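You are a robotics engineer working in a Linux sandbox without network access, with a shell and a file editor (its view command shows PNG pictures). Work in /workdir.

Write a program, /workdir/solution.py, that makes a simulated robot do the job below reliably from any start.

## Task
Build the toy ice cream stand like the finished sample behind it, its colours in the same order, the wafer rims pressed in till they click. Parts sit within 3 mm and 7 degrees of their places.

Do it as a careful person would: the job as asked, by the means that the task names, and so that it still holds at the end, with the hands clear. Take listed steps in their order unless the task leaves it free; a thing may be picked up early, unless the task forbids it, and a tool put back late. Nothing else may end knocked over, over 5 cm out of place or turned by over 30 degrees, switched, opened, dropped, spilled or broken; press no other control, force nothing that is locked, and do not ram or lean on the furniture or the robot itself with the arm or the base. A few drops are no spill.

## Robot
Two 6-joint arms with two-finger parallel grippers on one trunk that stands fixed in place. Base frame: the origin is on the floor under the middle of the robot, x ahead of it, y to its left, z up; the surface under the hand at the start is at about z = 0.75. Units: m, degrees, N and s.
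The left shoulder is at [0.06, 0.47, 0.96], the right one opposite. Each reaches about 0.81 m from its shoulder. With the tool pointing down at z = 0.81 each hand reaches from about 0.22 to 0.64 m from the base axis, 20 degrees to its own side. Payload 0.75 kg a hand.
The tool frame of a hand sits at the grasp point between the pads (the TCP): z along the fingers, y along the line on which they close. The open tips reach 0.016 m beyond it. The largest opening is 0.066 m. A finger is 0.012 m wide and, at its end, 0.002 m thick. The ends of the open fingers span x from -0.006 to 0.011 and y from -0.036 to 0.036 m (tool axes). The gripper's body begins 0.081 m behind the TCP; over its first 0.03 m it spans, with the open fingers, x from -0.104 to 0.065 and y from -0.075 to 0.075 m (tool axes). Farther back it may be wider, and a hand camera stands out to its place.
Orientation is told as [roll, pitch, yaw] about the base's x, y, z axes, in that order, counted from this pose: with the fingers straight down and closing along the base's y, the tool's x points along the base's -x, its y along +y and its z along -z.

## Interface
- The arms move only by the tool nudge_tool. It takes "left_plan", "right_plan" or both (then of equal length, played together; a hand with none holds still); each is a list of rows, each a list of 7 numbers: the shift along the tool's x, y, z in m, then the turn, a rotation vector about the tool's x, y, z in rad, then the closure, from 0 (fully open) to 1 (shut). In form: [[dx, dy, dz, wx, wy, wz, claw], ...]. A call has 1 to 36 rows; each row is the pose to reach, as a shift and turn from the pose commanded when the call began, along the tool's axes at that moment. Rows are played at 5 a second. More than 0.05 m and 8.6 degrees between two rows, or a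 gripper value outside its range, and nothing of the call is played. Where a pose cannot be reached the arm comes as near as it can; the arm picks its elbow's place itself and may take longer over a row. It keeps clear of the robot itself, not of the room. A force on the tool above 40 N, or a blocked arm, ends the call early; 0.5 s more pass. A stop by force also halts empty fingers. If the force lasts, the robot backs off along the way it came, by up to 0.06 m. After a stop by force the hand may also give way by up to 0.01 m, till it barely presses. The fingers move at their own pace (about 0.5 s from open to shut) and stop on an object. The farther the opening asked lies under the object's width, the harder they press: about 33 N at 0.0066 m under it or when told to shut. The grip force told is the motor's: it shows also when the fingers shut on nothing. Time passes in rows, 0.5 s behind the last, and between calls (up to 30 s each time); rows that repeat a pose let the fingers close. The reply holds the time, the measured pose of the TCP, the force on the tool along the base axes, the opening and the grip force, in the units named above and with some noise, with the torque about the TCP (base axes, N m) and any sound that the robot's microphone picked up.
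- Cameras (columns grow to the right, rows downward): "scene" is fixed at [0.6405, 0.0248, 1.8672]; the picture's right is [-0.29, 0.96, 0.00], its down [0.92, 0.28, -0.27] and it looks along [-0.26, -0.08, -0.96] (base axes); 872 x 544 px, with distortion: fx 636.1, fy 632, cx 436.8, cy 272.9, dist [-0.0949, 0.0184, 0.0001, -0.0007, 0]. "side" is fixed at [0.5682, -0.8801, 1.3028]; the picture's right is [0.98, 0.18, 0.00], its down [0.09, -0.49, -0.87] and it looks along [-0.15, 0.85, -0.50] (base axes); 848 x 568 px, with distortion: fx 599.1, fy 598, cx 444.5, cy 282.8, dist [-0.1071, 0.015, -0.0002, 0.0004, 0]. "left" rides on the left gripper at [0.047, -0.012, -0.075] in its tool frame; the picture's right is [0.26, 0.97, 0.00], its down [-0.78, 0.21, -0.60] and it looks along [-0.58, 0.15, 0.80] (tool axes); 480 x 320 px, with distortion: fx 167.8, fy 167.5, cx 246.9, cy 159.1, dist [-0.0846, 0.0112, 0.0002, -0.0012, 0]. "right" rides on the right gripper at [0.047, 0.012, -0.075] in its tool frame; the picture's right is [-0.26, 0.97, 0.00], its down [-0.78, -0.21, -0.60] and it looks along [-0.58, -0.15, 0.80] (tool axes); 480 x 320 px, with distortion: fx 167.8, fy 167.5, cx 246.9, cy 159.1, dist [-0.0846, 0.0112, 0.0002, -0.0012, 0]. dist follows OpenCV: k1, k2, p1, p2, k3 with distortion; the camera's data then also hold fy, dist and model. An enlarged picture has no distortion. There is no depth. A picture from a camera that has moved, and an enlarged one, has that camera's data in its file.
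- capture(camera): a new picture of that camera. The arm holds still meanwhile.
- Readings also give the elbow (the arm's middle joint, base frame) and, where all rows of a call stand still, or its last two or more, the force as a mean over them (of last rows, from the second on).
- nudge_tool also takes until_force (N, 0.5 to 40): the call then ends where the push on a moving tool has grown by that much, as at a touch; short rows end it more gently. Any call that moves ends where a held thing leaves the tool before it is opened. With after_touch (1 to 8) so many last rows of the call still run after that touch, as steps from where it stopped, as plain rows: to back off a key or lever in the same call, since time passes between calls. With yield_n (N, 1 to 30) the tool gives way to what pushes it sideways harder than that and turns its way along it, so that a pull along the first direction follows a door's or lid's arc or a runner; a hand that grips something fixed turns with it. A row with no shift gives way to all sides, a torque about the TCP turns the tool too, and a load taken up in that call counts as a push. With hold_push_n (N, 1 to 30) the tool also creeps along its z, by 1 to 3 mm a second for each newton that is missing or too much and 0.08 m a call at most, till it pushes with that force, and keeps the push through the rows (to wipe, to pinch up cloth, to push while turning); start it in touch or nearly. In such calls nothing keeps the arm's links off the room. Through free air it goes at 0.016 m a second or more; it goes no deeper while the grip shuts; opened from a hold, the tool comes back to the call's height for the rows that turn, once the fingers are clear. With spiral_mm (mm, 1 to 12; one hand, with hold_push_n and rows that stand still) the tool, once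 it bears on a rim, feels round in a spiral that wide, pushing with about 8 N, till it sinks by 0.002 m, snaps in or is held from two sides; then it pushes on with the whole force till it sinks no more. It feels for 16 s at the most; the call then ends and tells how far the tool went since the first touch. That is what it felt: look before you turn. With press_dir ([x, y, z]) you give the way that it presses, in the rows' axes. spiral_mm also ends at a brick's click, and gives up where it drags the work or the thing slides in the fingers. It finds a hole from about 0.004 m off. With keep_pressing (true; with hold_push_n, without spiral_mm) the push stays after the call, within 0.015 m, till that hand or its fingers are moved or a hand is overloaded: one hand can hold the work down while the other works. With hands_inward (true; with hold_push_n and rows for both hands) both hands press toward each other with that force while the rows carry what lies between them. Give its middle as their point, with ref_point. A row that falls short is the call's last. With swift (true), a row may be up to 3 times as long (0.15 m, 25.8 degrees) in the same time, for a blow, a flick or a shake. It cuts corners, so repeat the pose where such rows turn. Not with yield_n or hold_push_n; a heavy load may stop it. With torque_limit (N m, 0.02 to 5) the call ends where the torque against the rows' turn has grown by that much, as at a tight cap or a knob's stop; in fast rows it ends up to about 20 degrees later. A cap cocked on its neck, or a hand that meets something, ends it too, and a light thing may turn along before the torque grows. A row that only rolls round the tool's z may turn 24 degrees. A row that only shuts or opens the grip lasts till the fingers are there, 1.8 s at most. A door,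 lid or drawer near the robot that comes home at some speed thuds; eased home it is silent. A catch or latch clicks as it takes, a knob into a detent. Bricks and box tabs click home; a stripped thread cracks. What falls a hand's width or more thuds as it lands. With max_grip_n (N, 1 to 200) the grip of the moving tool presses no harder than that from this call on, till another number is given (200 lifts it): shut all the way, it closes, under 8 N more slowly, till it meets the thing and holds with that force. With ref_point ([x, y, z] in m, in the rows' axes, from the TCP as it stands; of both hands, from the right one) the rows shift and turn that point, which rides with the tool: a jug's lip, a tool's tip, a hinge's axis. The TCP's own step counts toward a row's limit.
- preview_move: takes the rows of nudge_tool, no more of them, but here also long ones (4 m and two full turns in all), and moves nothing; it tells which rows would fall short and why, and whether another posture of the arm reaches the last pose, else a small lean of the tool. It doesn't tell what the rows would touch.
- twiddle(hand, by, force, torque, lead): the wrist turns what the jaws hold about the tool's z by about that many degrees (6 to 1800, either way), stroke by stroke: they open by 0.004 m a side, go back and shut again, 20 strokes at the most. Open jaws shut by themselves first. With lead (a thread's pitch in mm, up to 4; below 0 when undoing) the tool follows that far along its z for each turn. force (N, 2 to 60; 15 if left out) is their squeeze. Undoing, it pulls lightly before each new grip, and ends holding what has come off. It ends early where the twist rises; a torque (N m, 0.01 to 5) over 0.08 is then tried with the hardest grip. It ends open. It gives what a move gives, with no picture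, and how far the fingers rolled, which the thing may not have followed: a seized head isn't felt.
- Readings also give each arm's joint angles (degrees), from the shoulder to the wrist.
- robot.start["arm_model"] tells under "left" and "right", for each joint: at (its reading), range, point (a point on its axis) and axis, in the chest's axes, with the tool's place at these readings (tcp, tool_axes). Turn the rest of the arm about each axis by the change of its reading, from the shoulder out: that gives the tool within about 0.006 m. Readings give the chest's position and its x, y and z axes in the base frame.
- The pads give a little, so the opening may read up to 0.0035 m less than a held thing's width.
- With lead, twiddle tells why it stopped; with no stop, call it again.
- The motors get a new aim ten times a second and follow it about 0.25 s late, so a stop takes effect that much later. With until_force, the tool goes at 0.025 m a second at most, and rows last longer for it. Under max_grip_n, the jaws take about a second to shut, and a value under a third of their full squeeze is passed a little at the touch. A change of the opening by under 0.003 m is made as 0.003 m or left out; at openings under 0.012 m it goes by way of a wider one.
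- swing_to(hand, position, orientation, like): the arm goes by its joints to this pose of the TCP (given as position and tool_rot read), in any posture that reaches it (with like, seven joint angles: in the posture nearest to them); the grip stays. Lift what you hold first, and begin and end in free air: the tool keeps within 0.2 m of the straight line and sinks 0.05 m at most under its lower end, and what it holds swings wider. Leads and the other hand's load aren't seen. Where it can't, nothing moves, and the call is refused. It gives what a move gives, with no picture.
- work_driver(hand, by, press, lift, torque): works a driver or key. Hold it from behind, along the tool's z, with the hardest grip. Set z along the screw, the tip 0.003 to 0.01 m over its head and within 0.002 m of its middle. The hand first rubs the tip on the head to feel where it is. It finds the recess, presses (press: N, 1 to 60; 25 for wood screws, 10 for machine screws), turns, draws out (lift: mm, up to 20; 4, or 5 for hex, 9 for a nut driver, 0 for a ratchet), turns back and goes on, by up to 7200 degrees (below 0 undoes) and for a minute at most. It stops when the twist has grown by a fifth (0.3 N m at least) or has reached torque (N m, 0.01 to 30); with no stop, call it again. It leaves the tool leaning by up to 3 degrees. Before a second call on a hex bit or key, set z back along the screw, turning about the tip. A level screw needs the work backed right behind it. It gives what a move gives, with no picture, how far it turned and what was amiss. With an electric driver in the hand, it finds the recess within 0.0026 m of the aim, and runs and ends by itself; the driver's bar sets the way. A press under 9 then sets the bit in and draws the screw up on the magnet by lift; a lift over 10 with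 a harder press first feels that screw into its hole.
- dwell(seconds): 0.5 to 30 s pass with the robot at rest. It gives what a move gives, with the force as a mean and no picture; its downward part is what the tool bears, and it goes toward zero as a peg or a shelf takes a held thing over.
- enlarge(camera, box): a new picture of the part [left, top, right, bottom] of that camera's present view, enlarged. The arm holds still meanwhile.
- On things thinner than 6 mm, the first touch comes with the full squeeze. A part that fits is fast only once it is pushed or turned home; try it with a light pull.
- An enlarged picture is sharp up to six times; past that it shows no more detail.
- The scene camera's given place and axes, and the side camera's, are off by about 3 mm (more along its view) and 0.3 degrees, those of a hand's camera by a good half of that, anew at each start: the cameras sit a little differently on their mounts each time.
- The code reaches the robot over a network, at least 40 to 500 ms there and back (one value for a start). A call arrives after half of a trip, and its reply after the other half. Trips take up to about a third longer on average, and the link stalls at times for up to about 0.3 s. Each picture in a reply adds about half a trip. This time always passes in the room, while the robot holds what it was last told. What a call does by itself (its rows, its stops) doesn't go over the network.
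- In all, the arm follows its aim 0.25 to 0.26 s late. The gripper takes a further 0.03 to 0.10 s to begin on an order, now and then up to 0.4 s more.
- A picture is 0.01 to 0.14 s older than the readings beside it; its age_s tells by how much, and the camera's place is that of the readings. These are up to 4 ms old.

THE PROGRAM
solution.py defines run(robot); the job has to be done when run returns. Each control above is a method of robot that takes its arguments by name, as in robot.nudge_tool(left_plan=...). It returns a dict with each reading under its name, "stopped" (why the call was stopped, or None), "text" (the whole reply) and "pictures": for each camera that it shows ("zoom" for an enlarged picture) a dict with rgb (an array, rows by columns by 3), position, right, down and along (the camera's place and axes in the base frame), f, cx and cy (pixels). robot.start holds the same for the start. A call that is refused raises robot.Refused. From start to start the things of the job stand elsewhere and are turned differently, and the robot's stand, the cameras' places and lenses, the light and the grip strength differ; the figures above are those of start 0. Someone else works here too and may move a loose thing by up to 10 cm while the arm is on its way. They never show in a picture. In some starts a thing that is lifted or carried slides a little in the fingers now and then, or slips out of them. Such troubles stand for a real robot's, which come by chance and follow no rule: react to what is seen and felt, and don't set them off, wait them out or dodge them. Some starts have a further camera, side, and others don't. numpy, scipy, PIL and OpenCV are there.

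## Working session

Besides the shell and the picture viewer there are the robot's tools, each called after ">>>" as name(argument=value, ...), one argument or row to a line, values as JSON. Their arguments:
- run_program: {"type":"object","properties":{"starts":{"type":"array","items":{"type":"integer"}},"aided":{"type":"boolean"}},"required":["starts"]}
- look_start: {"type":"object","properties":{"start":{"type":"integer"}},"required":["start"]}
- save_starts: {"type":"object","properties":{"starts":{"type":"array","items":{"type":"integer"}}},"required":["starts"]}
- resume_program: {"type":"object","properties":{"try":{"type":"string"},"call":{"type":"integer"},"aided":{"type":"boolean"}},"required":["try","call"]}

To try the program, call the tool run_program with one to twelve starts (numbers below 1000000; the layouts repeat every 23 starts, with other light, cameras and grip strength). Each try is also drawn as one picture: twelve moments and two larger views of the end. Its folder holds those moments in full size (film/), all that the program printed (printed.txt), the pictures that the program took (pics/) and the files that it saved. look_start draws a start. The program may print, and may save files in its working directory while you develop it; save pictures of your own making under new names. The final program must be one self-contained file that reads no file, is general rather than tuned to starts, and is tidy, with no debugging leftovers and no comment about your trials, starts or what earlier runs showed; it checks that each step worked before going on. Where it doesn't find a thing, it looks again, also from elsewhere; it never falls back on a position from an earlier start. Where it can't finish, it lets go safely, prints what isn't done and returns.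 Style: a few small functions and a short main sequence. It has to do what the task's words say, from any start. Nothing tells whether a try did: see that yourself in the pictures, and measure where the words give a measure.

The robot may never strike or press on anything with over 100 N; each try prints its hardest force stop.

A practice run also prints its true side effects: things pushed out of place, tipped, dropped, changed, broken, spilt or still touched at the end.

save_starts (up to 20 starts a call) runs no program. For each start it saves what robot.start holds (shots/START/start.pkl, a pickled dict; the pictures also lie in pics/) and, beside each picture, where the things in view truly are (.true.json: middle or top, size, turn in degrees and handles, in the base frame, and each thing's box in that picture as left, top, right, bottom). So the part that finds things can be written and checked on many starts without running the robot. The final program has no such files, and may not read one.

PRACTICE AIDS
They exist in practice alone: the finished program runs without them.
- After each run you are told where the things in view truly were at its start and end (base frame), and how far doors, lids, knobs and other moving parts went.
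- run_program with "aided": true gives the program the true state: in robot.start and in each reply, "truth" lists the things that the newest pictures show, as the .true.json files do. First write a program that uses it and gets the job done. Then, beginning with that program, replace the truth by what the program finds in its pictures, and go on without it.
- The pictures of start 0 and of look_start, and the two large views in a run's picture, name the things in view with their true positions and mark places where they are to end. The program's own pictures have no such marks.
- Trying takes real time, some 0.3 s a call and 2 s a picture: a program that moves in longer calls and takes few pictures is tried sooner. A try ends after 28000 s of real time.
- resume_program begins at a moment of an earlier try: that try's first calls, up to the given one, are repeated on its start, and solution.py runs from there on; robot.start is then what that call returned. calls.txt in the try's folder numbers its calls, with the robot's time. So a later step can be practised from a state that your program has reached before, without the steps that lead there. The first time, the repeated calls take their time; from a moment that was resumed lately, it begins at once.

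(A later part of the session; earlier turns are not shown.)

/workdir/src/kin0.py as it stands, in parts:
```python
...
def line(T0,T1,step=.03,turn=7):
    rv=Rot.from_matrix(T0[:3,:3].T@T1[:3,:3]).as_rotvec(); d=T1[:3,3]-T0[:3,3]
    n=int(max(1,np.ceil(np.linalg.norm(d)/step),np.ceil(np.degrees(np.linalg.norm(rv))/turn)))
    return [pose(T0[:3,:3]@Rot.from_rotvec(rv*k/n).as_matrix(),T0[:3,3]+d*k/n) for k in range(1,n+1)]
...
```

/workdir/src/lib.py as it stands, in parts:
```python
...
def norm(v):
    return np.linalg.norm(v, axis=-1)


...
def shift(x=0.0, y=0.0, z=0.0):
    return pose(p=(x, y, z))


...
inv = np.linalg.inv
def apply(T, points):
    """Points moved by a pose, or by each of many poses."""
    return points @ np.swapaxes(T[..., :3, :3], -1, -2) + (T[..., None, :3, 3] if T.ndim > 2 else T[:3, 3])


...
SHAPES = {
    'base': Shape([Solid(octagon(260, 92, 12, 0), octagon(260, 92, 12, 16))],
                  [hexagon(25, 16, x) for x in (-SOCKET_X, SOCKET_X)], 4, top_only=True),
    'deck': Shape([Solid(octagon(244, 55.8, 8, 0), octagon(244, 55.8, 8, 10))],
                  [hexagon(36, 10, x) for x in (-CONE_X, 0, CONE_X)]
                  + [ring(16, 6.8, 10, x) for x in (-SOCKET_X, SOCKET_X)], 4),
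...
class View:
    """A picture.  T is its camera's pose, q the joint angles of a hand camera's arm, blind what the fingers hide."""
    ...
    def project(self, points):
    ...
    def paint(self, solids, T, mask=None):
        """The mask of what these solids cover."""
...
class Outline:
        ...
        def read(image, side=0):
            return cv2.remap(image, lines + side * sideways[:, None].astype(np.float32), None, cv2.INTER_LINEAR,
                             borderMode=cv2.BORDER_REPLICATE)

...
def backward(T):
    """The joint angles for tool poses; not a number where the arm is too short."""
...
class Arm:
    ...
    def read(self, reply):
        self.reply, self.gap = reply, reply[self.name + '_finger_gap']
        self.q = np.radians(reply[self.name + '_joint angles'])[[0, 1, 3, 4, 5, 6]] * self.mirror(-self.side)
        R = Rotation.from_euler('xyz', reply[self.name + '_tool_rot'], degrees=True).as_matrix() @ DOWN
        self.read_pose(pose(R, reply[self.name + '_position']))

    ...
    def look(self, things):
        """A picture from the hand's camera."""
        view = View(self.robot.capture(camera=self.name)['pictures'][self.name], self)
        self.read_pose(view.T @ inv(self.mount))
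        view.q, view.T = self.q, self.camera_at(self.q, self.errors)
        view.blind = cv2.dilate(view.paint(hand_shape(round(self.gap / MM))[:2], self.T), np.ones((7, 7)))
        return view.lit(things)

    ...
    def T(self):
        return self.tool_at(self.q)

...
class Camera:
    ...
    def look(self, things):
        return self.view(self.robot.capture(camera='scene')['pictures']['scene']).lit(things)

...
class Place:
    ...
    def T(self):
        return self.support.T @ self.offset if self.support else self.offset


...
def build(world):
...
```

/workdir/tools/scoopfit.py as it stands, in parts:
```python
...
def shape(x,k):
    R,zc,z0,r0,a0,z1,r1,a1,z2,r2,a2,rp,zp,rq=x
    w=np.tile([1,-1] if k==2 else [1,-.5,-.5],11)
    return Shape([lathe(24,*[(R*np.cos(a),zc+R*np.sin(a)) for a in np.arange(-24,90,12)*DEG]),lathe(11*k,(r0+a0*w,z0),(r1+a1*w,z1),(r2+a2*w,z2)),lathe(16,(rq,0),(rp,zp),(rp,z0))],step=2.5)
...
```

View /workdir/v/a.png

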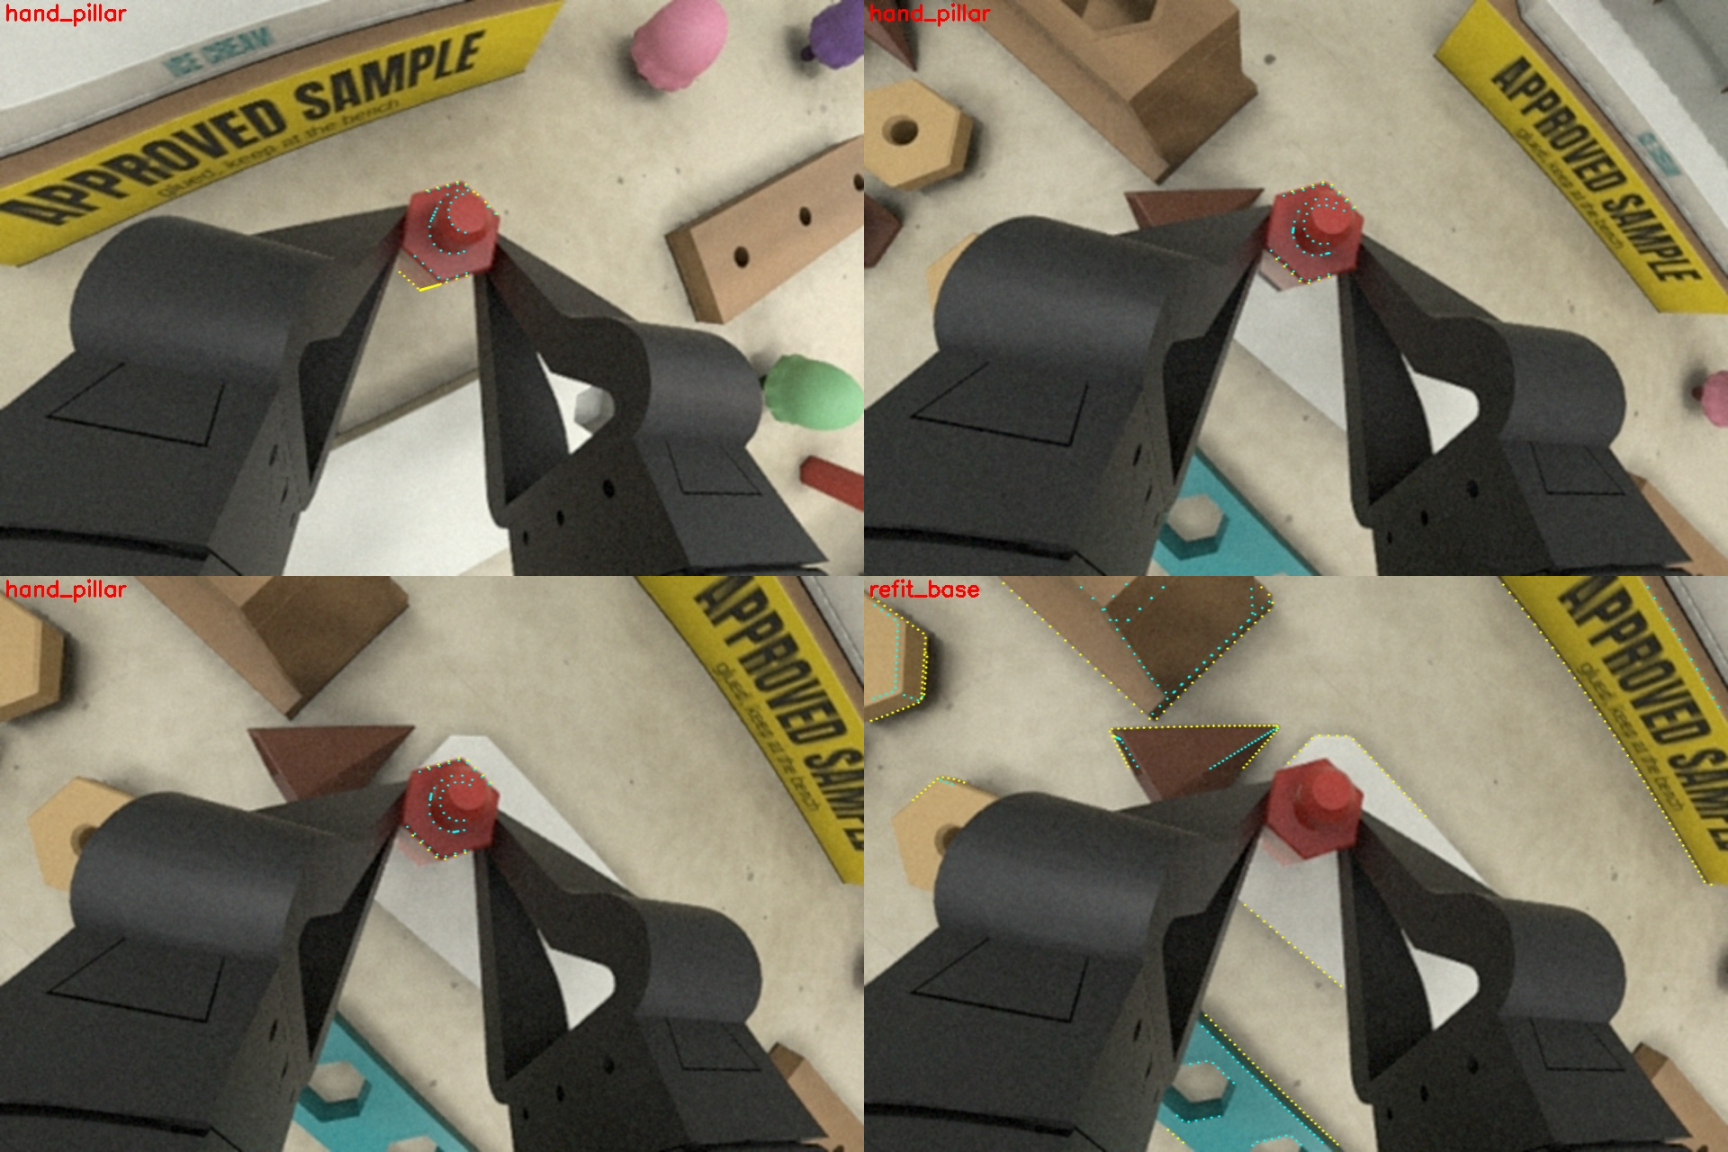

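```bash
cd /workdir && for s in 1 6; do echo == $s; awk '/PICK deck/{exit} {print}' runs/023_start$s/log.txt | grep -v "refit pillar\|shares" | cut -c1-130 | head -95; done
```

```text
== 1
   #64 survey new: [] missing []
      TRUE base [0.507, 0.05, 0.758] -90.0
#64 t=103 cpu=34 PICK scoop green [634.8 -60.4 776.7] tilt 0 right w 47.0 lean 40 tool 40 q [ 32.1  64.9  43.9  20.3  35.9 -28.8]
   #70 refit scoop [-0.2 -0.1  0. ][ 0.   0.  -0.3] share 0.91 
   #72 refit scoop [-0.   0.   0.1][ 0.   0.  -0.1] share 0.82 
   #81 in_hand gap 45.5/47.0 [-0.2  0.2  0.1][ 0.6  0.4 -0.4] share 0.95
#81 PUT None [289.6   4.4 750. ]
   #86 in_hand gap 45.5/47.0 [ 0.2  0.  -0.4][ 0.1 -0.1  0.1] share 0.97
   #86 lower q [  49.6   44.8   78.3   44.5   64.3 -105.1] tool 40
      #87 at [ 0.5  0.2 19.2][ 0.1 -0.2 -0.2] F [0.3 1.2 2.1]
      #88 at [0.6 0.9 2.3][ 0.1  0.  -0.3] F [-3.2 -4.8  6.9]
   #89 in_hand gap 45.5/47.0 [ 0.2  0.1 -0.1][ 0.1  0.3 -0.1] share 0.80
   sits_at True [1.3 0.2 1.9][ 0.1 -0.2 -0.3]
   #93 refit scoop [ 1.2  1.8 -0. ][ 0.1 -0.1  0.2] share 0.91 
   #95 survey new: [] missing []
      TRUE base [0.507, 0.05, 0.758] -90.0
#95 t=177 cpu=39 PICK scoop purple [615.7 111.  777.4] tilt 0 left w 47.0 lean 30 tool 30 q [-36.6  59.1  51.1  17.6  44.  -37.4]
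   #100 refit scoop [-0.2 -0.1 -0. ][ 0.   0.  -0.1] share 0.77 
   #103 refit scoop [-0.   0.1 -0.1][ 0.  -0.  -0.1] share 0.84 
   #108 in_hand gap 45.5/47.0 [-0.   0.4  0.7][ 0.4  0.6 -0.4] share 0.87
#108 PUT None [409.5 -95.3 750. ]
   #113 in_hand gap 45.5/47.0 [-0.   0.1  0. ][ 0.3 -0.3 -0.2] share 0.94
   #113 lower q [-57.9  53.6  55.5  -1.7  40.    2.8] tool 31
      #114 at [ 1.5  0.9 18.6][ 0.1 -0.4 -0. ] F [-4.9  7.8  2.3]
      #115 at [ 0.5  0.6 19.2][ 0.1 -0.1  0. ] F [-5.7  9.2  1.7]
      #116 at [0.7 0.4 1. ][-0.2 -0.1  0. ] F [-0.5  0.9  6.5]
   #117 in_hand gap 45.5/47.0 [ 0.1 -0.  -0.1][-0.1  0.1  0.1] share 1.00
   sits_at True [0.1 0.4 0.9][-0.  -0.2 -0. ]
   #121 refit scoop [ 0.4 -0.1 -0.1][0.2 0.2 0.7] share 0.91 
   #123 survey new: [] missing []
      TRUE base [0.507, 0.05, 0.758] -90.0
#123 t=223 cpu=44 PICK pillar red [ 457.6 -185.1  790.5] tilt 0 right w 23.8 lean 0 tool 0 q [  36.1   38.3   82.8   -2.    59.8 -
   #135 in_hand gap 23.0/23.8 [-1.6 -0.  -0.3][ 0.4 -0.2 -0.3] share 1.00
#135 PUT None [330.  -45.3 750. ]
   #140 in_hand gap 23.0/23.8 [-0.1 -0.1  0.3][-0.1  0.1 -0. ] share 0.98
   #140 lower q [57.6 37.7 76.5 -2.  66.5 92.7] tool 0
      #141 at [ 0.3  0.5 16.7][ 0.2 -0.1  0. ] F [0.5 1.4 2.3]
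      #142 at [-0.4 -0.6  0.9][ 0.2 -0.  -0. ] F [ 0.4  0.7 10.4]
   #143 in_hand gap 23.0/23.8 [ 0.1  0.  -0.1][ 0.1 -0.  -0.1] share 1.00
   sits_at True [ 0.1 -0.   1.1][ 0.1 -0.   0. ]
   #149 survey new: [] missing []
      TRUE base [0.507, 0.05, 0.758] -90.0
#149 t=272 cpu=47 PICK pillar red [ 614.2 -304.9  789.3] tilt 0 right w 23.8 lean -10 tool 10 q [  17.9   48.8   63.3   -5.    59.
   #162 in_hand gap 23.0/23.8 [-1.5 -0.  -1.2][ 0.2 -0.   0. ] share 1.00
#162 PUT base [506.3 -54.2 754.9]
   #168 in_hand gap 23.0/23.8 [-4.8  0.5  5.8][-3.8  0.6 -1.5] share 0.83
   #168 refit base [-0.3 -0.7 -0. ][-0.  -0.   0.1] share 0.87 
   #168 lower q [  43.7   54.7   44.3   -4.6   71.9 -160.8] tool 10
      #169 at [ 3.2  0.1 11.5][ 9.6 -5.6 -0.2] F [ 7.2  7.  -2.5]
      #170 at [ 3.2  3.3 16.4][10.6 -5.9 -0.3] F [ 6.6  6.2 -1.9]
      #171 at [ 3.8  3.5 19.8][10.7 -6.  -0.1] F [ 3.1  2.9 -2.8]
      #172 at [ 3.4  1.5 20.1][10.2 -6.   0.1] F [-2. -3. -3.]
      #173 at [ 3.4  1.8 20.3][10.2 -6.   0. ] F [-2.2 -2.6 -0.3]
      #174 at [ 4.2  3.2 15.1][10.6 -6.2 -0.1] F [0.7 0.6 1.5]
      #175 at [-1.9 -4.   7. ][10.1 -5.6 -0. ] F [ 6.3  7.  -2. ]
      #176 at [-0.3 -3.   6.3][ 3.1 -2.   0.1] F [-7.8 -6.8  1. ]
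      #177 at [-0.7 -2.7  5. ][-0.1 -0.   0.1] F [-11.4 -12.4   8.1]
   #178 in_hand gap 23.0/23.8 [-0.2 -0.2  0.4][-0.6  0.  -0.3] share 1.00
   #178 refit base [ 0.6  0.6 -0. ][-0.  -0.   0.1] share 0.85 
   sits_at False [-0.4 -2.8  4.8][-0.7 -0.2  0.2]
   #185 in_hand gap 23.0/23.8 [-0.2 -0.1  0.3][ 0.1  0.1 -0.1] share 0.86
   #185 refit base [-0.2 -0.1 -0. ][-0.  -0.   0.1] share 0.86 
   #185 lower q [  42.3   55.3   41.8    0.3   73.5 -162.3] tool 11
      #186 at [ 3.3 -2.1 12.1][ -0.3 -11.3   0. ] F [ 7.5  6.5 -2. ]
      #187 at [ 3.9 -2.  14.1][ -0.3 -11.6   0.1] F [ 5.6  5.5 -3.1]
      #188 at [ 6.1 -1.5 16.5][ -0.1 -12.1   0. ] F [ 4.3  4.4 -2.9]
      #189 at [ 5.3 -0.3 18. ][  0.2 -12.   -0.1] F [ 2.5  2.8 -3.4]
      #190 at [ 5.6  0.5 15.6][  0.5 -12.3   0.2] F [0.6 2.  2.3]
      #191 at [-2.  -2.4  6.2][ -0.3 -11.8   0.1] F [ 8.1  7.6 -2.8]
      #192 at [-2.  -1.2  6.8][ 0.1 -4.2 -0.3] F [-7.1 -7.3  0.6]
      #193 at [-0.8  1.7  5.2][ 0.3 -0.1  0.2] F [-11.4  -9.1   5.5]
   #194 in_hand gap 23.0/23.8 [-0.1 -0.1  0.2][-0.3 -0.2 -0.2] share 1.00
   #194 refit base [ 0.1 -0.3 -0.1][-0. -0. -0.] share 0.87 
   sits_at False [-0.1  1.4  4.7][-0.  -0.1  0.3]
   #198 in_hand gap 23.0/23.8 [-0.2 -0.   0.3][ 0.4  0.3 -0.1] share 0.86
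   #198 refit base [-0.2  0.4 -0. ][-0. -0.  0.] share 0.86 
   #198 lower q [  42.3   55.2   42.     0.5   73.2 -162.3] tool 11
      #199 at [ 2.4  5.  17.6][10.3 -5.8 -0.2] F [ 6.9  7.7 -1.8]
      #200 at [ 1.2  4.3 13.6][10.6 -6.  -0. ] F [1.4 1.2 1.5]
      #201 at [-3.3 -3.2  7.8][10.1 -5.7  0.2] F [ 6.9  6.8 -0.7]
      #202 at [-1.4 -2.5  7.5][ 3.6 -2.   0.3] F [-7.1 -6.6  1.4]
      #203 at [ 2.5 -1.4  5. ][ 0.4 -0.4  0.2] F [-8.4 -7.9  3.6]
   #204 in_hand gap 23.0/23.8 [ 0.1 -0.  -0.1][-0.2 -0.4 -0.2] share 1.00
   #204 refit base [ 0.2  0.  -0. ][-0. -0.  0.] share 0.88 
   sits_at False [ 3.  -2.2  5.4][-0.  -0.1  0.4]
   #209 in_hand gap 23.0/23.8 [-0.2 -0.   0.4][ 0.3  0.5 -0.1] share 0.86
   #209 refit base [-0.1  0.  -0. ][-0. -0. -0.] share 0.89 
   #209 lower q [  42.1   55.    42.2    0.1   73.1 -162.1] tool 11
      #210 at [ 6.7 -0.8 19.1][  0.1 -12.2   0.1] F [ 7.2  6.9 -2.1]
      #211 at [ 5.3 -2.3 18.5][ -0. -12.   0.] F [ 3.   2.5 -2.3]
      #212 at [ 5.2 -2.1 18.7][ -0. -12.   0.] F [-2.2 -3.9 -1.2]
      #213 at [ 7.5  0.7 22.6][  0.4 -12.4  -0.1] F [ 0.5 -0.1 -0.8]
      #214 at [ 6.3 -0.4 22.3][  0.1 -12.2  -0.1] F [ 6.6  7.7 -2.5]
      #215 at [ 5.7 -0.9 14.9][  0.3 -12.3  -0.4] F [-0.8 -0.4  1.5]
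      #216 at [-1.9 -1.4  8.7][ -0.  -11.8  -0.1] F [ 7.1  7.1 -1.5]
== 6
   #64 survey new: [] missing []
      TRUE base [0.507, 0.05, 0.758] -90.0
#64 t=100 cpu=35 PICK cone brown [629.8 133.9 761.5] tilt 71 left w 54.8 lean 110 tool 39 q [-35.4  63.   48.7  28.6  33.8 -31. ]
   #69 refit cone [-0.1 -0.   0.8][-0.2  0.1 -0.1] share 0.98 
   #71 refit cone [-0.   0.   0.1][-0.5  0.2 -0.2] share 0.94 
   #77 in_hand gap 51.9/54.8 [-0.7  1.3  2.5][-0.2  4.5 -1.2] share 0.83
#77 PUT None [438.6 465.3 750.8]
   #81 in_hand gap 51.9/54.8 [-0.4  0.1  0.1][-0.4 -1.   0.1] share 0.75
   #81 lower q [  2.1  31.9  97.7 -12.   90.3 163.9] tool 43
      #82 at [-0.5  0.6 19.5][-0.  -0.2  0.2] F [1.5 0.6 2.2]
      #83 at [ 0.4  1.  -0.9][ 0.  -0.1  0.1] F [-5.7 -1.4  3.7]
   #84 in_hand gap 51.9/54.8 [-0.  -0.1  0.1][0.1 2.2 0.7] share 0.79
   sits_at True [0.3 0.6 0.7][ 0.7 -2.2 -0.6]
   #88 refit cone [ 0.7 -0.2 -2.1][-0.9  1.9 -1.5] share 0.99 
   #90 survey new: [] missing []
      TRUE base [0.507, 0.05, 0.758] -90.0
#90 t=171 cpu=39 PICK pillar red [ 288.1 -107.8  790. ] tilt 0 left w 23.8 lean 20 tool 20 q [-69.9  53.5  56.2   3.5  50.7   7.9]
   #105 in_hand gap 23.0/23.8 [-1.1  0.8 -1. ][-0.4 -0.6 -0.2] share 1.00
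#105 PUT base [507.7 157.8 754.4]
   #110 in_hand gap 23.0/23.8 [-0.1  0.1  0.2][0.1 0.3 0.2] share 0.98
   #110 refit base [ 0.6 -0.4 -0. ][-0.   0.  -0.1] share 0.70 
   #110 lower q [-31.1  39.6  74.2 -14.8  58.3  73.5] tool 20
      #111 at [-0.4  1.6 22.1][ 9.9  5.1 -0.7] F [-7.1  4.8  0.1]
      #112 at [-1.2  3.  23.7][10.5  5.8 -0.3] F [-7.9  5.4  1. ]
      #113 at [-1.3  3.1 23.5][10.5  5.8 -0.3] F [ 5.5 -3.8  0.4]
      #114 at [-4.4  5.1 19.3][10.8  6.3 -0.3] F [ 7.3 -5.  -0.6]
      #115 at [-3.3  4.8 18.2][10.6  6.  -0.1] F [ 3.3 -2.  -0.4]
      #116 at [-3.9  4.5 12.2][10.5  6.   0.2] F [0.5 1.1 4.2]
      #117 at [-0.3  0.4 10.6][10.6  6.2  0.2] F [-8.2  5.6 -0.3]
      #118 at [-0.8  0.3  1.4][3.8 2.3 0.2] F [ 9.1 -5.7 -0.3]
      #119 at [-0.8  0.1 -0.1][0.2 0.2 0.4] F [ 5.5 -3.2  4.4]
   #120 in_hand gap 23.0/23.8 [ 0.2 -0.   0.1][-0.1  0.7 -0.5] share 1.00
   #120 refit base [-0.8  0.4  0. ][-0.   0.   0.2] share 0.56 
   sits_at True [-0.2 -0.5 -0.1][0.7 0.3 0.7]
   #124 refit base [-0.4 -0.1 -0. ][-0.  0.  0.] share 0.77 
   sits_at True [ 0.1  0.6 -0.8][  0.2  -0.  122.7]
   #126 survey new: [] missing []
      TRUE base [0.506, 0.05, 0.758] -90.0 pi(-108,0,44;2,0)
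#126 t=221 cpu=41 PICK pillar red [ 355.8 -109.8  790.1] tilt 0 right w 23.8 lean -10 tool 10 q [  52.6   29.2  100.9   -4.9   38.
   #138 in_hand gap 23.0/23.8 [-0.6  0.1 -1.1][ 0.2  0.1 -0. ] share 0.88
#138 PUT base [506.2 -58.3 754.4]
   #142 in_hand gap 23.0/23.8 [-3.9 -1.1  1.9][-1.6 -5.8  0.2] share 0.70
   #142 refit base [-0.7  1.5  0. ][-0.   0.   0.3] share 0.85 
   #142 lower q [  44.8   53.8   46.4   -4.7   68.7 -165.8] tool 10
      #143 at [ 0.3  3.3 12.5][10.  -5.2  0. ] F [ 6.  6. -3.]
      #144 at [ 1.9  3.4 15.7][10.2 -5.9 -0.1] F [ 6.   5.6 -2.4]
      #145 at [ 0.8  4.1 17.4][10.5 -5.7 -0.2] F [-0.4 -0.3 -3.8]
      #146 at [ 1.4  5.  18.1][10.6 -5.9  0.3] F [ 0.9  0.8 -1.5]
      #147 at [ 2.1  5.7 18.5][10.7 -6.1  0.3] F [ 1.4  2.2 -1.1]
      #148 at [ 2.5  3.4 15.2][10.5 -6.3  0.1] F [1.1 0.7 2.1]
      #149 at [-1.9 -2.1  9.3][10.2 -5.7  0.1] F [ 5.6  5.9 -1.5]
      #150 at [-2.  -1.7  8.6][ 3.3 -2.2  0.1] F [-5.7 -5.9  2.8]
      #151 at [0.8 1.4 9.1][ 0.3 -0.8 -0. ] F [-6.9 -7.2  8. ]
   #152 in_hand gap 23.0/23.8 [ 0.4 -0.2 -0.5][-0.4 -0.3 -0.1] share 0.82
   #152 refit base [ 0.1 -0.9 -0. ][-0.  0.  0.] share 0.92 
   sits_at False [1.1 3.1 9.7][-0.3 -0.7 -0.1]
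   #159 in_hand gap 23.0/23.8 [-0.6  0.1  0.9][0.2 0.7 0. ] share 0.67
   #159 refit base [0.2 0.7 0. ][-0.  0. -0.] share 0.97 
   #159 lower q [  44.2   48.    57.3   -4.3   57.2 -166.7] tool 16
      #160 at [ 0.  -3.1 19.9][-10.   -6.2   0.2] F [-6.3 -7.7  0.5]
      #161 at [ 4.4 -4.5 21.2][-10.3  -6.4  -0.3] F [-6.7 -7.9  0.4]
      #162 at [ 3.7 -5.9 21.7][-10.6  -6.1  -0.3] F [-4.3 -4.8 -1.3]
      #163 at [ 3.2 -5.2 21.8][-10.6  -6.1  -0.2] F [-5.2 -5.9  0.3]
      #164 at [ 3.4 -4.9 22. ][-10.6  -6.1  -0.2] F [-0.5 -0.6  0.6]
      #165 at [ 3.3 -4.9 10.8][-10.8  -6.1  -0. ] F [-2.7 -3.4  2.8]
      #166 at [ 0.4  0.7 11. ][-10.7  -6.1   0.2] F [-6.7 -9.1  1. ]
      #167 at [1.6 1.5 9.4][-3.7 -2.3 -0.3] F [4.4 5.2 5.6]
      #168 at [2.8 3.  9. ][ 0.1 -0.6  0.1] F [1.2 2.9 9.8]
   #169 in_hand gap 23.0/23.8 [-0. -0.  0.][ 0.  -0.3  0.1] share 0.82
   #169 refit base [ 0.3 -0.2 -0. ][-0.   0.   0.1] share 0.93 
   sits_at False [3.1 4.  8.9][-0.1 -0.3 -0. ]
   #173 in_hand gap 23.0/23.8 [-0.4  0.   0.6][ 0.   0.5 -0. ] share 0.67
   #173 refit base [-0.6  0.5  0. ][-0.  0. -0.] share 0.95 
   #173 lower q [  44.4   49.    55.5   -4.8   58.2 -166.5] tool 16
      #174 at [ 1.1  0.1 18.3][  0.  -11.6   0. ] F [ 6.3  6.5 -3.3]
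      #175 at [ 5.2 -0.1 19.9][  0.2 -12.4   0.3] F [-0.7 -2.  -1.1]
      #176 at [ 5.8  0.5 17.8][  0.4 -12.4   0. ] F [-0.3 -0.3  1.4]
      #177 at [-2.3  0.5  9.9][  0.  -12.    0.2] F [ 5.4  7.1 -3. ]
      #178 at [-0.7 -0.5  9.6][-0.  -3.8  0. ] F [-6.3 -5.9  0.2]
      #179 at [1.9 2.3 8.5][ 0.6 -0.6  0.1] F [-8.  -7.   4.9]
   #180 in_hand gap 23.0/23.8 [-0.2 -0.1  0.1][-0.3  0.2 -0. ] share 0.78
   #180 refit base [ 0.2 -0.7 -0. ][-0.  0. -0.] share 0.94 
   sits_at False [2.1 3.2 8.4][ 0.3 -0.8  0. ]
   #186 in_hand gap 23.0/23.8 [-0.3  0.   0.6][ 0.1  0.3 -0.1] share 0.64
   #186 refit base [0.1 0.1 0. ][-0.   0.  -0.1] share 0.99 
   #186 lower q [  44.1   48.7   55.2   -3.9   59.2 -167. ] tool 16
      #187 at [ 1.2 -3.3 19.8][-10.2  -5.9   0. ] F [-6.7 -8.2  0.7]
      #188 at [ 2.1 -3.9 20.6][-10.4  -6.   -0.1] F [-6.4 -7.4  0.2]
      #189 at [ 0.3 -6.9  9.2][-10.9  -5.8   0. ] F [-6.6 -7.   2.3]
      #190 at [-1.3 -0.6 10.1][-11.   -5.8   0. ] F [-6.5 -8.3  0.5]
      #191 at [-0.1  0.6  8. ][-3.8 -2.2  0. ] F [4.6 5.5 5.5]
      #192 at [1.1 1.5 7.4][ 0.1 -0.5  0.1] F [2.7 3.5 8.5]
   #193 in_hand gap 23.0/23.8 [-0.  -0.3 -0.2][-0.5 -0.  -0.1] share 0.82
   #193 refit base [ 0.4 -0.  -0. ][-0.   0.   0.1] share 0.95 
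   sits_at False [1.  2.5 7.6][-0.5 -0.7  0. ]
```

```bash
cd /workdir && python - <<'E'
import cv2,numpy as np
fs=['runs/023_start1/d0162_hand_pillar.jpg','runs/023_start1/d0168_hand_pillar.jpg','runs/023_start1/d0178_hand_pillar.jpg','runs/023_start6/d0138_hand_pillar.jpg','runs/023_start6/d0142_hand_pillar.jpg','runs/023_start6/d0152_hand_pillar.jpg']
ims=[cv2.resize(cv2.imread(f)[120:400,340:620],None,fx=2,fy=2,interpolation=cv2.INTER_CUBIC) for f in fs]
cv2.imwrite('v/a.png',np.vstack([np.hstack(ims[:3]),np.hstack(ims[3:])]))
E
```

```text
(no output)
```

View /workdir/v/a.png

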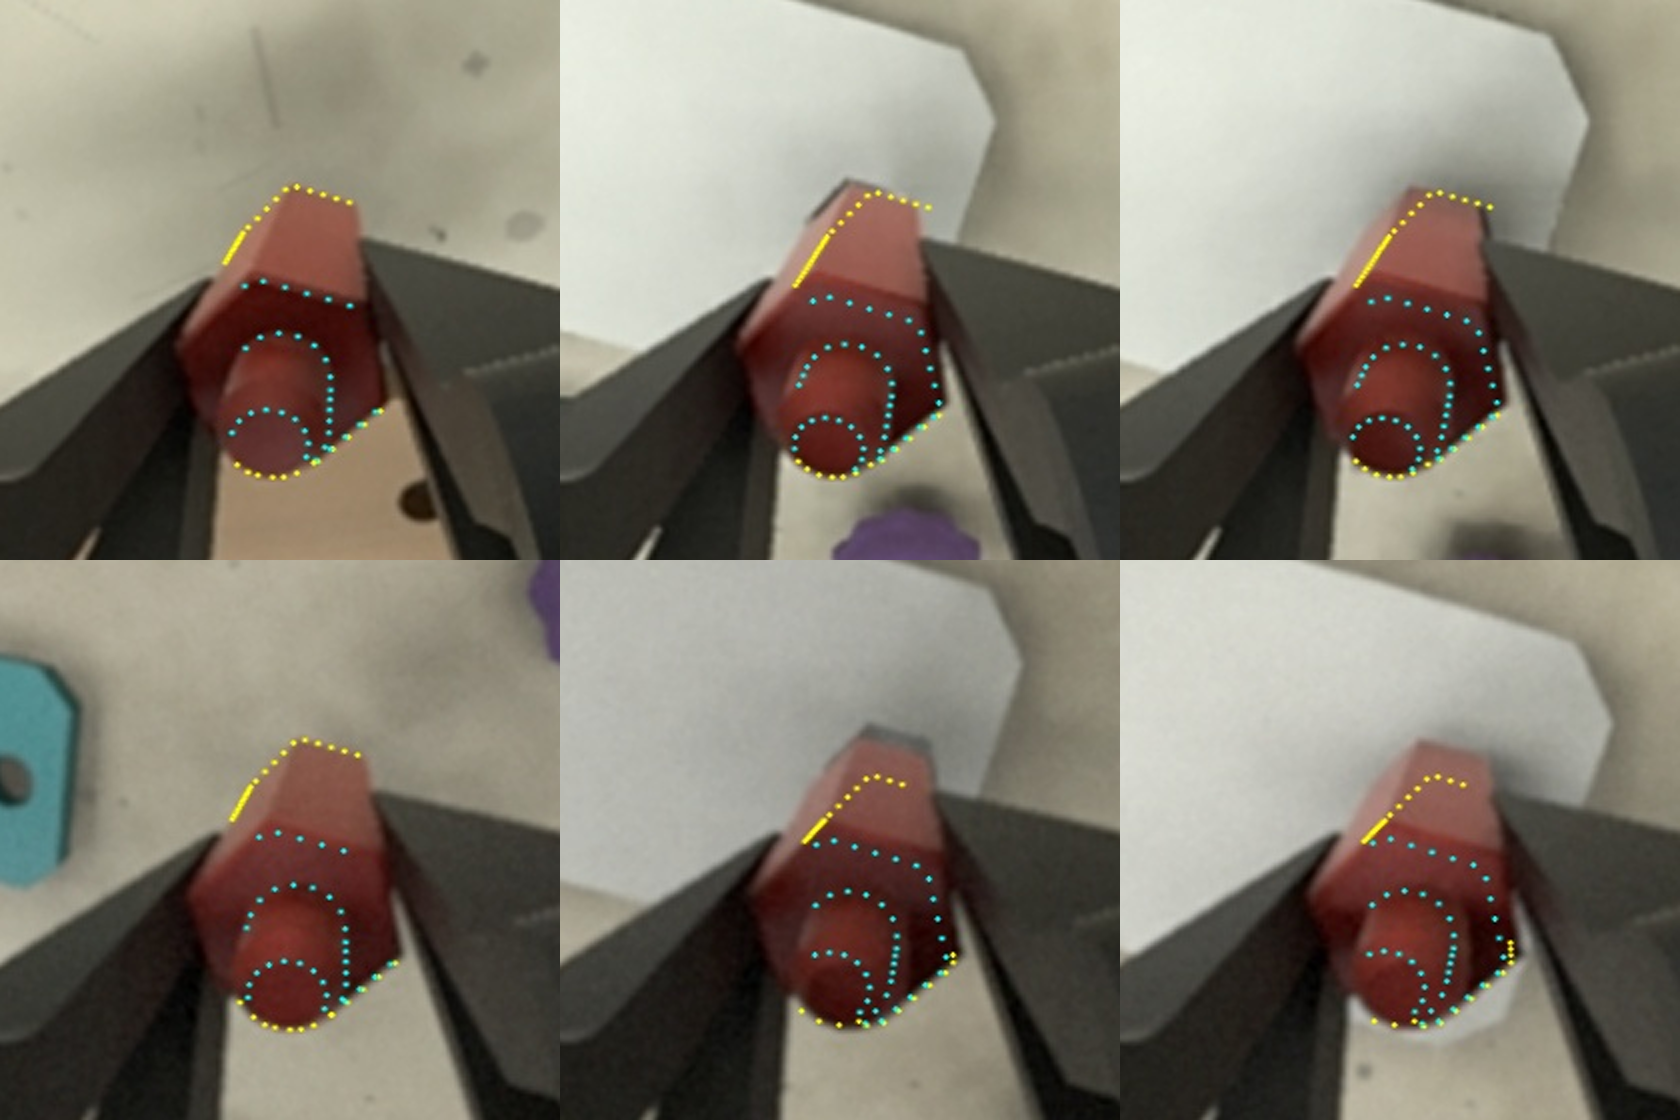

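```bash
cd /workdir && df -h . | tail -1; du -sh runs; ls shots/1 shots/1/pics; python - <<'E'
import json,glob
for f in glob.glob('shots/5/pics/*scene.true.json'):
    d=json.load(open(f))
    for t in (d if isinstance(d,list) else d.get('things',d)): print(t)
E
ls runs/023_start6/pics | head -8; ls runs/023_start6/pics | wc -l; du -sh runs/023_start6
```

```text
/dev/vda        252G  3.9G   78G   5% /
2.1G	runs
shots/1:
pics
start.pkl

shots/1/pics:
000_left.json
000_left.png
000_left.true.json
000_right.json
000_right.png
000_right.true.json
000_scene.json
000_scene.png
000_scene.true.json
000_side.json
000_side.png
000_side.true.json
{'name': 'stand base', 'centre': [0.528, 0.044, 0.758], 'size': [0.26, 0.092, 0.016], 'yaw': -90.0, 'tilt': 0, 'foot_top_z': [0.75, 0.766], 'box': [457, 313, 613, 372]}
{'name': 'cone deck', 'centre': [0.354, 0.036, 0.755], 'size': [0.244, 0.056, 0.01], 'yaw': 65.0, 'tilt': 0, 'foot_top_z': [0.75, 0.76], 'box': [462, 196, 600, 278]}
{'name': 'stand pillar', 'centre': [0.659, -0.02, 0.79], 'size': [0.028, 0.024, 0.08], 'yaw': -114.0, 'tilt': 0, 'foot_top_z': [0.75, 0.83], 'box': [488, 411, 507, 433]}
{'name': 'stand pillar', 'centre': [0.451, -0.388, 0.79], 'size': [0.028, 0.024, 0.08], 'yaw': -87.0, 'tilt': 0, 'foot_top_z': [0.75, 0.83], 'box': [263, 279, 289, 298]}
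{'name': 'wafer cone', 'centre': [0.375, 0.276, 0.762], 'size': [0.055, 0.048, 0.07], 'yaw': 152.0, 'tilt': 72, 'foot_top_z': [0.728, 0.796], 'box': [659, 248, 697, 278]}
{'name': 'ice cream scoop', 'centre': [0.377, -0.247, 0.774], 'size': [0.047, 0.047, 0.052], 'yaw': -61.0, 'tilt': 116, 'foot_top_z': [0.733, 0.814], 'box': [349, 231, 378, 262]}
{'name': 'wafer cone', 'centre': [0.541, 0.199, 0.79], 'size': [0.055, 0.048, 0.07], 'yaw': 20.0, 'tilt': 45, 'foot_top_z': [0.741, 0.839], 'box': [613, 337, 660, 368]}
{'name': 'ice cream scoop', 'centre': [0.325, -0.326, 0.776], 'size': [0.047, 0.047, 0.052], 'yaw': -161.0, 'tilt': 0, 'foot_top_z': [0.75, 0.801], 'box': [304, 201, 334, 230]}
{'name': 'wafer cone', 'centre': [0.423, 0.128, 0.772], 'size': [0.055, 0.048, 0.07], 'yaw': -81.0, 'tilt': 72, 'foot_top_z': [0.727, 0.817], 'box': [564, 254, 598, 297]}
{'name': 'ice cream scoop', 'centre': [0.635, -0.297, 0.776], 'size': [0.047, 0.047, 0.052], 'yaw': 154.0, 'tilt': 0, 'foot_top_z': [0.75, 0.801], 'box': [312, 386, 342, 416]}
{'name': 'wafer rim', 'centre': [0.283, 0.355, 0.758], 'size': [0.059, 0.051, 0.017], 'yaw': 146.0, 'tilt': 0, 'foot_top_z': [0.75, 0.767], 'box': [697, 189, 731, 220]}
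{'name': 'wafer rim', 'centre': [0.395, 0.37, 0.758], 'size': [0.059, 0.051, 0.017], 'yaw': -79.0, 'tilt': 0, 'foot_top_z': [0.75, 0.767], 'box': [708, 253, 741, 285]}
{'name': 'wafer rim', 'centre': [0.44, 0.246, 0.758], 'size': [0.059, 0.051, 0.017], 'yaw': -83.0, 'tilt': 0, 'foot_top_z': [0.75, 0.767], 'box': [637, 277, 672, 308]}
{'name': 'peg board', 'centre': [0.528, -0.255, 0.759], 'size': [0.216, 0.064, 0.019], 'yaw': -94.0, 'tilt': 0, 'foot_top_z': [0.75, 0.769], 'box': [289, 311, 423, 363]}
{'name': 'wooden cone stand', 'centre': [0.537, 0.351, 0.783], 'size': [0.216, 0.084, 0.066], 'yaw': -90.0, 'tilt': 0, 'foot_top_z': [0.75, 0.816], 'box': [650, 324, 795, 378]}
000_left.json
000_left.png
000_right.json
000_right.png
000_scene.json
000_scene.png
000_side.json
000_side.png
346
168M	runs/023_start6
```

```bash
cd /workdir && grep -h "in_hand" runs/023_*/log.txt | awk '{print}' | python -c "
import sys,re,numpy as np
for l in sys.stdin:
    v=[float(x) for x in re.findall(r'-?\d+\.\d*',l)]
    d=np.array(v[2:5]); a=np.array(v[5:8])
    if np.linalg.norm(d)>2.5 or np.linalg.norm(a)>4: print(l.strip())
" | head -50; grep -c in_hand runs/023_*/log.txt
```

```text
#85 in_hand gap 22.8/23.8 [1.  1.5 2.4][-3.8  7.6 -1.9] share 1.00
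#328 in_hand gap 51.4/54.8 [-0.2  0.4  3.1][0.1 0.3 0.4] share 0.99
#385 in_hand gap 42.7/47.5 [1.  0.4 0.2][ 1.3 -6.6 -0.4] share 0.45
#397 in_hand gap 42.7/47.5 [-0.7 -1.1  6.1][ 0.9 -6.3 -1.6] share 0.58
#442 in_hand gap 51.2/54.8 [-1.9  0.3  1.9][ 0.8  3.3 -0.3] share 1.00
#446 in_hand gap 51.2/54.8 [-2.2 -1.   5.7][-0.6 -6.4 -1.1] share 0.89
#454 in_hand gap 51.2/54.8 [-2.8  2.5  3.1][1.9 4.9 2.3] share 1.00
#481 in_hand gap 43.1/47.5 [-2.2  0.1  3.7][0.1 4.3 0.2] share 0.65
#488 in_hand gap 43.1/47.5 [-1.1  2.8  8.9][  2.6 -15.8   4.1] share 0.56
#492 in_hand gap 43.0/47.5 [ 0.9 -0.9 -2.7][-0.6 -1.9 -0.8] share 0.69
#498 in_hand gap 42.6/47.5 [-2.3  6.1  2.1][6.  1.5 3.3] share 0.33
#503 in_hand gap 42.8/47.5 [-0.1  3.3 -1.5][2.4 0.2 2.5] share 0.35
#537 in_hand gap 51.8/54.8 [-2.5  0.4  2.8][0.6 1.3 0.1] share 0.92
#541 in_hand gap 51.8/54.8 [-2.8 -0.8  6.5][-0.5 -2.  -1. ] share 0.64
#546 in_hand gap 51.8/54.8 [-1.8  1.2  1.8][1.2 1.5 0.3] share 0.68
#168 in_hand gap 23.0/23.8 [-4.8  0.5  5.8][-3.8  0.6 -1.5] share 0.83
#272 in_hand gap 23.0/23.8 [ 1.6  0.2 -2. ][-0.1 -1.3  0.1] share 0.70
#277 in_hand gap 23.0/23.8 [-10.2   1.7  11.8][-0.9 -0.8 -1. ] share 0.56
#310 in_hand gap 23.0/23.8 [-2.7 -0.1 -1.1][ 0.  -0.4 -0.1] share 1.00
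#386 in_hand gap 23.0/23.8 [ 4.9 -1.7 -7.2][-5.7 -8.9  0. ] share 0.61
#390 in_hand gap 23.0/23.8 [ 0.7 -0.4 -3.3][0.6 0.1 0. ] share 0.63
#463 in_hand gap 50.3/54.8 [-3.   0.8 -0.5][-0.8  1.   0.9] share 0.74
#93 in_hand gap 22.8/23.8 [-0.5  0.  -0.3][0.3 9.7 0.1] share 0.93
#106 in_hand gap 22.8/23.8 [ 0.   0.  -0.3][-0.4  9.1  0.2] share 0.96
#195 in_hand gap 22.8/23.8 [-1.   0.7  2.4][1.4 0.1 0.7] share 1.00
#303 in_hand gap 23.6/23.8 [-1.4  1.1  4.7][-0.9 -0.6 -1.3] share 0.89
#416 in_hand gap 22.8/23.8 [-1.6  0.5  0.6][-3.  -4.7  1. ] share 0.87
#450 in_hand gap 23.0/23.8 [ 3.2 -0.   0.3][0.5 1.8 0.1] share 0.95
#542 in_hand gap 22.8/23.8 [-6.3  1.4  6.3][ 3.1 -3.  -3.1] share 0.96
#771 in_hand gap 23.0/23.8 [-0.7 -0.2 -0.5][-0.8 -5.5  0.1] share 1.00
#782 in_hand gap 23.0/23.8 [-1.7 -0.1 -1.2][-1.1 -9.7  0.1] share 0.87
#792 in_hand gap 23.0/23.8 [1.1 0.1 0.8][0.4 5.1 0.1] share 0.87
#835 in_hand gap 22.8/23.8 [-0.9 -0.   2.5][0.4 1.2 0.4] share 0.93
#859 in_hand gap 22.8/23.8 [0.6 0.3 3.8][ 1.5 -1.   0.6] share 1.00
#971 in_hand gap 22.8/23.8 [-0.7 -0.2  2.8][-0.1  0.1 -0.1] share 0.93
#77 in_hand gap 51.9/54.8 [-0.7  1.3  2.5][-0.2  4.5 -1.2] share 0.83
#142 in_hand gap 23.0/23.8 [-3.9 -1.1  1.9][-1.6 -5.8  0.2] share 0.70
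#341 in_hand gap 50.5/54.8 [2.5 1.  0.2][1.2 1.1 0.7] share 0.99
#367 in_hand gap 51.9/54.8 [2.4 1.2 3.3][ 0.2  0.1 -0.2] share 0.95
runs/023_start0/log.txt:76
runs/023_start1/log.txt:43
runs/023_start2/log.txt:109
runs/023_start6/log.txt:53
```

```bash
cd /workdir && ls runs/023_start6/pics | sed -n '9,400p' | grep png | tr '\n' ' ' | cut -c1-1500; echo; sed -n '60,75p' runs/023_start6/calls.txt | cut -c1-200; cat runs/023_start6/pics/$(ls runs/023_start6/pics | grep json | sed -n 60p); ls runs/023_start6/*.pkl | wc -l; cat tools/sub.py tools/build.py tools/lg.sh
```

```text
004_scene.png 005_zoom.png 006_zoom.png 007_zoom.png 008_zoom.png 009_zoom.png 010_zoom.png 011_zoom.png 012_zoom.png 014_zoom.png 015_zoom.png 016_zoom.png 017_zoom.png 018_zoom.png 019_zoom.png 020_zoom.png 022_zoom.png 023_zoom.png 024_zoom.png 025_zoom.png 026_zoom.png 030_left.png 033_left.png 035_left.png 038_left.png 040_left.png 043_left.png 045_left.png 048_left.png 053_right.png 056_right.png 058_right.png 061_right.png 063_right.png 066_right.png 068_right.png 071_right.png 074_scene.png 075_zoom.png 076_zoom.png 077_zoom.png 078_scene.png 079_zoom.png 084_left.png 086_left.png 093_left.png 098_left.png 102_left.png 106_left.png 109_scene.png 110_zoom.png 117_left.png 120_left.png 126_left.png 131_left.png 142_left.png 147_left.png 149_scene.png 150_zoom.png 155_right.png 157_right.png 162_right.png 166_right.png 177_right.png 185_right.png 196_right.png 200_right.png 208_right.png 214_right.png 222_right.png 226_right.png 234_right.png 240_right.png 249_right.png 264_scene.png 265_zoom.png 266_zoom.png 267_zoom.png 270_right.png 272_right.png 277_right.png 283_right.png 293_right.png 297_right.png 300_scene.png 301_zoom.png 305_left.png 307_left.png 312_left.png 318_left.png 320_left.png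 327_left.png 331_left.png 333_scene.png 334_zoom.png 338_left.png 340_left.png 345_left.png 351_left.png 358_left.png 362_left.png 364_scene.png 365_zoom.png 370_left.png 372_left.png 377_left.png 383_left.png 386_left.png 390_left.png 392_scene.png 393_zoom.png 397_left.png 399_l

60 117.0 s capture
61 117.3 s enlarge
62 119.7 s enlarge
63 121.7 s enlarge
64 123.9 s capture
65 126.7 s enlarge
66 127.8 s nudge_tool
67 133.7 s nudge_tool
68 134.6 s nudge_tool
69 134.7 s capture
70 136.0 s nudge_tool
71 136.2 s capture
72 138.1 s nudge_tool
73 138.9 s nudge_tool
74 139.8 s nudge_tool
75 141.0 s nudge_tool
{"position": [0.4934, 0.2209, 0.862], "right": [0.9907, 0.1331, -0.0272], "down": [0.1031, -0.606, 0.7888], "along": [0.0884, -0.7843, -0.6141], "f": 167.8, "cx": 246.9, "cy": 159.1, "fy": 167.5, "dist": [-0.0846, 0.0112, 0.0002, -0.0012, 0], "model": "radial", "age_s": 0.038}46
def sub(p,*pairs):
    p='/workdir/'+p; s=open(p).read()
    for a,b in pairs:
        if isinstance(a,tuple):
            i=s.index(a[0]); j=s.index(a[1],i) if a[1] else len(s); s=s[:i]+b+s[j:]
        else:
            assert a in s,(p,a); s=s.replace(a,b)
    open(p,'w').write(s)
import glob,sys
src=''.join(open(f).read() for f in sorted(glob.glob('/workdir/src/p[0-9]_*.py')))
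open('/workdir/src/lib.py','w').write(src)
if len(sys.argv)>1:
    open('/workdir/solution.py','w').write(src+''.join(open(f).read() for f in sys.argv[2:]))
#!/bin/bash
# lg.sh RUNGLOB : brief log
for r in /workdir/runs/$1*; do echo "== $r"; grep -E "PICK|PUT|PRESS|Trying|BAD|False|heard|stopp|survey new: \[\(|missing \[\(|Error" $r/log.txt | sed -E 's/ cpu=[0-9]+//; s/ q \[.*//; s/ t=[0-9]+//; s/ +/ /g' | cut -c1-130; grep TRUE $r/log.txt | tail -1; done
```

```bash
mkdir -p /workdir/tools && cd /workdir && cat > tools/off.py <<'E'
"""offline helpers: exec lib+hooks, load states and pictures of a run"""
import sys,glob,json,os,re
import numpy as np,cv2
os.system('python /workdir/tools/build.py')
exec(open('/workdir/src/lib.py').read()); 
_src=open('/workdir/dev/hooks.py').read()
import pickle
np.set_printoptions(precision=1,suppress=True,linewidth=200)
class _S: pass
SPY=_S()
class _U(pickle.Unpickler):
    def persistent_load(s,p): return SPY if p[0]=='spy' else globals()[p[1]] if p[0]=='cls' else SHAPES[p[1]]
def _vs(s,d): s.__dict__.update(d); s.rgb=s.rgb.astype(np.float32)
View.__setstate__=_vs
def load(path): return _U(open(path,'rb')).load()
def pics(run):
    calls=[int(l.split()[0]) for l in open(run+'/calls.txt') if l.split()[-1] in('capture','enlarge')]
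    fs=sorted(glob.glob(run+'/pics/*.png'),key=lambda f:int(os.path.basename(f).split('_')[0]))[4:]
    fs=[f for f in fs if not os.path.basename(f).startswith('000')]
    return dict(zip(calls,fs))
def picture(f):
    d=json.load(open(f[:-3]+'json')); d['rgb']=cv2.imread(f)[...,::-1]; return d
E
cat > tools/t_col.py <<'E'
exec(open('/workdir/tools/off.py').read())
data={}
for run in sorted(glob.glob('/workdir/runs/023_*')):
    P=pics(run)
    for f in sorted(glob.glob(run+'/put*.pkl')):
        n=int(f[-8:-4]); world,arm,place=load(f)
        for c in [c for c in P if n<=c<n+8 and arm.name in P[c]]:
            class R:
                def capture(s,camera): return {'pictures':{camera:picture(P[c])}}
            arm.robot=R(); v0=View(picture(P[c])); arm.q=backward(shift(*-arm.shoulder)@v0.T@inv(arm.mount))
            v=arm.look(world.things())
            things=sorted(world.things()+[arm.carried],key=lambda t:norm(t.middle-v.eye))
            cov=v.blind.copy()
            rel=np.log(cv2.GaussianBlur(v.rgb,(0,0),.7)+3)-np.log(v.table+3)
            F=np.dstack([rel[...,0]-rel[...,1],rel[...,2]-rel[...,1],rel.mean(-1)])
            for t in things:
                m=v.paint(t.shape.solids,t.T)
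                own=cv2.erode(m,np.ones((5,5)))&(1-cov)
                if t.kind in('deck','rack','base','plinth','board'):
                    for h in t.shape.holes: 
                        hm=np.zeros_like(m); cv2.fillConvexPoly(hm,np.round(v.project(apply(t.T,h))).astype(np.int32),1); own&=1-cv2.dilate(hm,np.ones((7,7)))
                cov|=cv2.dilate(m,np.ones((5,5)))
                if t.kind!='plinth' and own.sum()>30:
                    x=F[own>0]; data.setdefault(t.colour,[]).append(x[np.random.choice(len(x),min(len(x),300 if t is not things[0] else 1500),replace=False)])
data={k:np.vstack(v) for k,v in data.items()}
pickle.dump(data,open('/workdir/v/col.pkl','wb'))
cols={'red':(0,0,255),'brown':(20,60,120),'tan':(0,190,220),'wood':(90,130,170),'pink':(200,100,255),'green':(0,200,0),'purple':(200,0,130),'teal':(170,170,0),'white':(130,130,130)}
ims=[]
for grp in (('red','teal','tan','purple'),('brown','green','white'),('wood','pink')):
  row=[]
  for ax in (0,1):
    im=np.full((380,700,3),255,np.uint8)
    px=lambda u,y:(int(350+u*240),int(200-y*200) if ax==0 else int(70-y*100))
    for g in np.arange(-1.25,1.3,.25): cv2.line(im,(px(g,0)[0],0),(px(g,0)[0],380),(225,225,225) if g else (0,0,0))
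    for g in (np.arange(-1,1.1,.25) if ax==0 else np.arange(-3,1,.5)): cv2.line(im,(0,px(0,g)[1]),(700,px(0,g)[1]),(225,225,225) if g else (0,0,0))
    for k in grp:
        for x in data[k][np.random.choice(len(data[k]),5000)]: cv2.circle(im,px(x[0],x[1+ax]),0,cols[k])
    row.append(im)
  ims.append(np.hstack(row))
cv2.imwrite('/workdir/v/a.png',np.vstack(ims))
E
time python tools/t_col.py
```

```text
real	0m5.515s
user	0m5.660s
sys	0m0.084s
```

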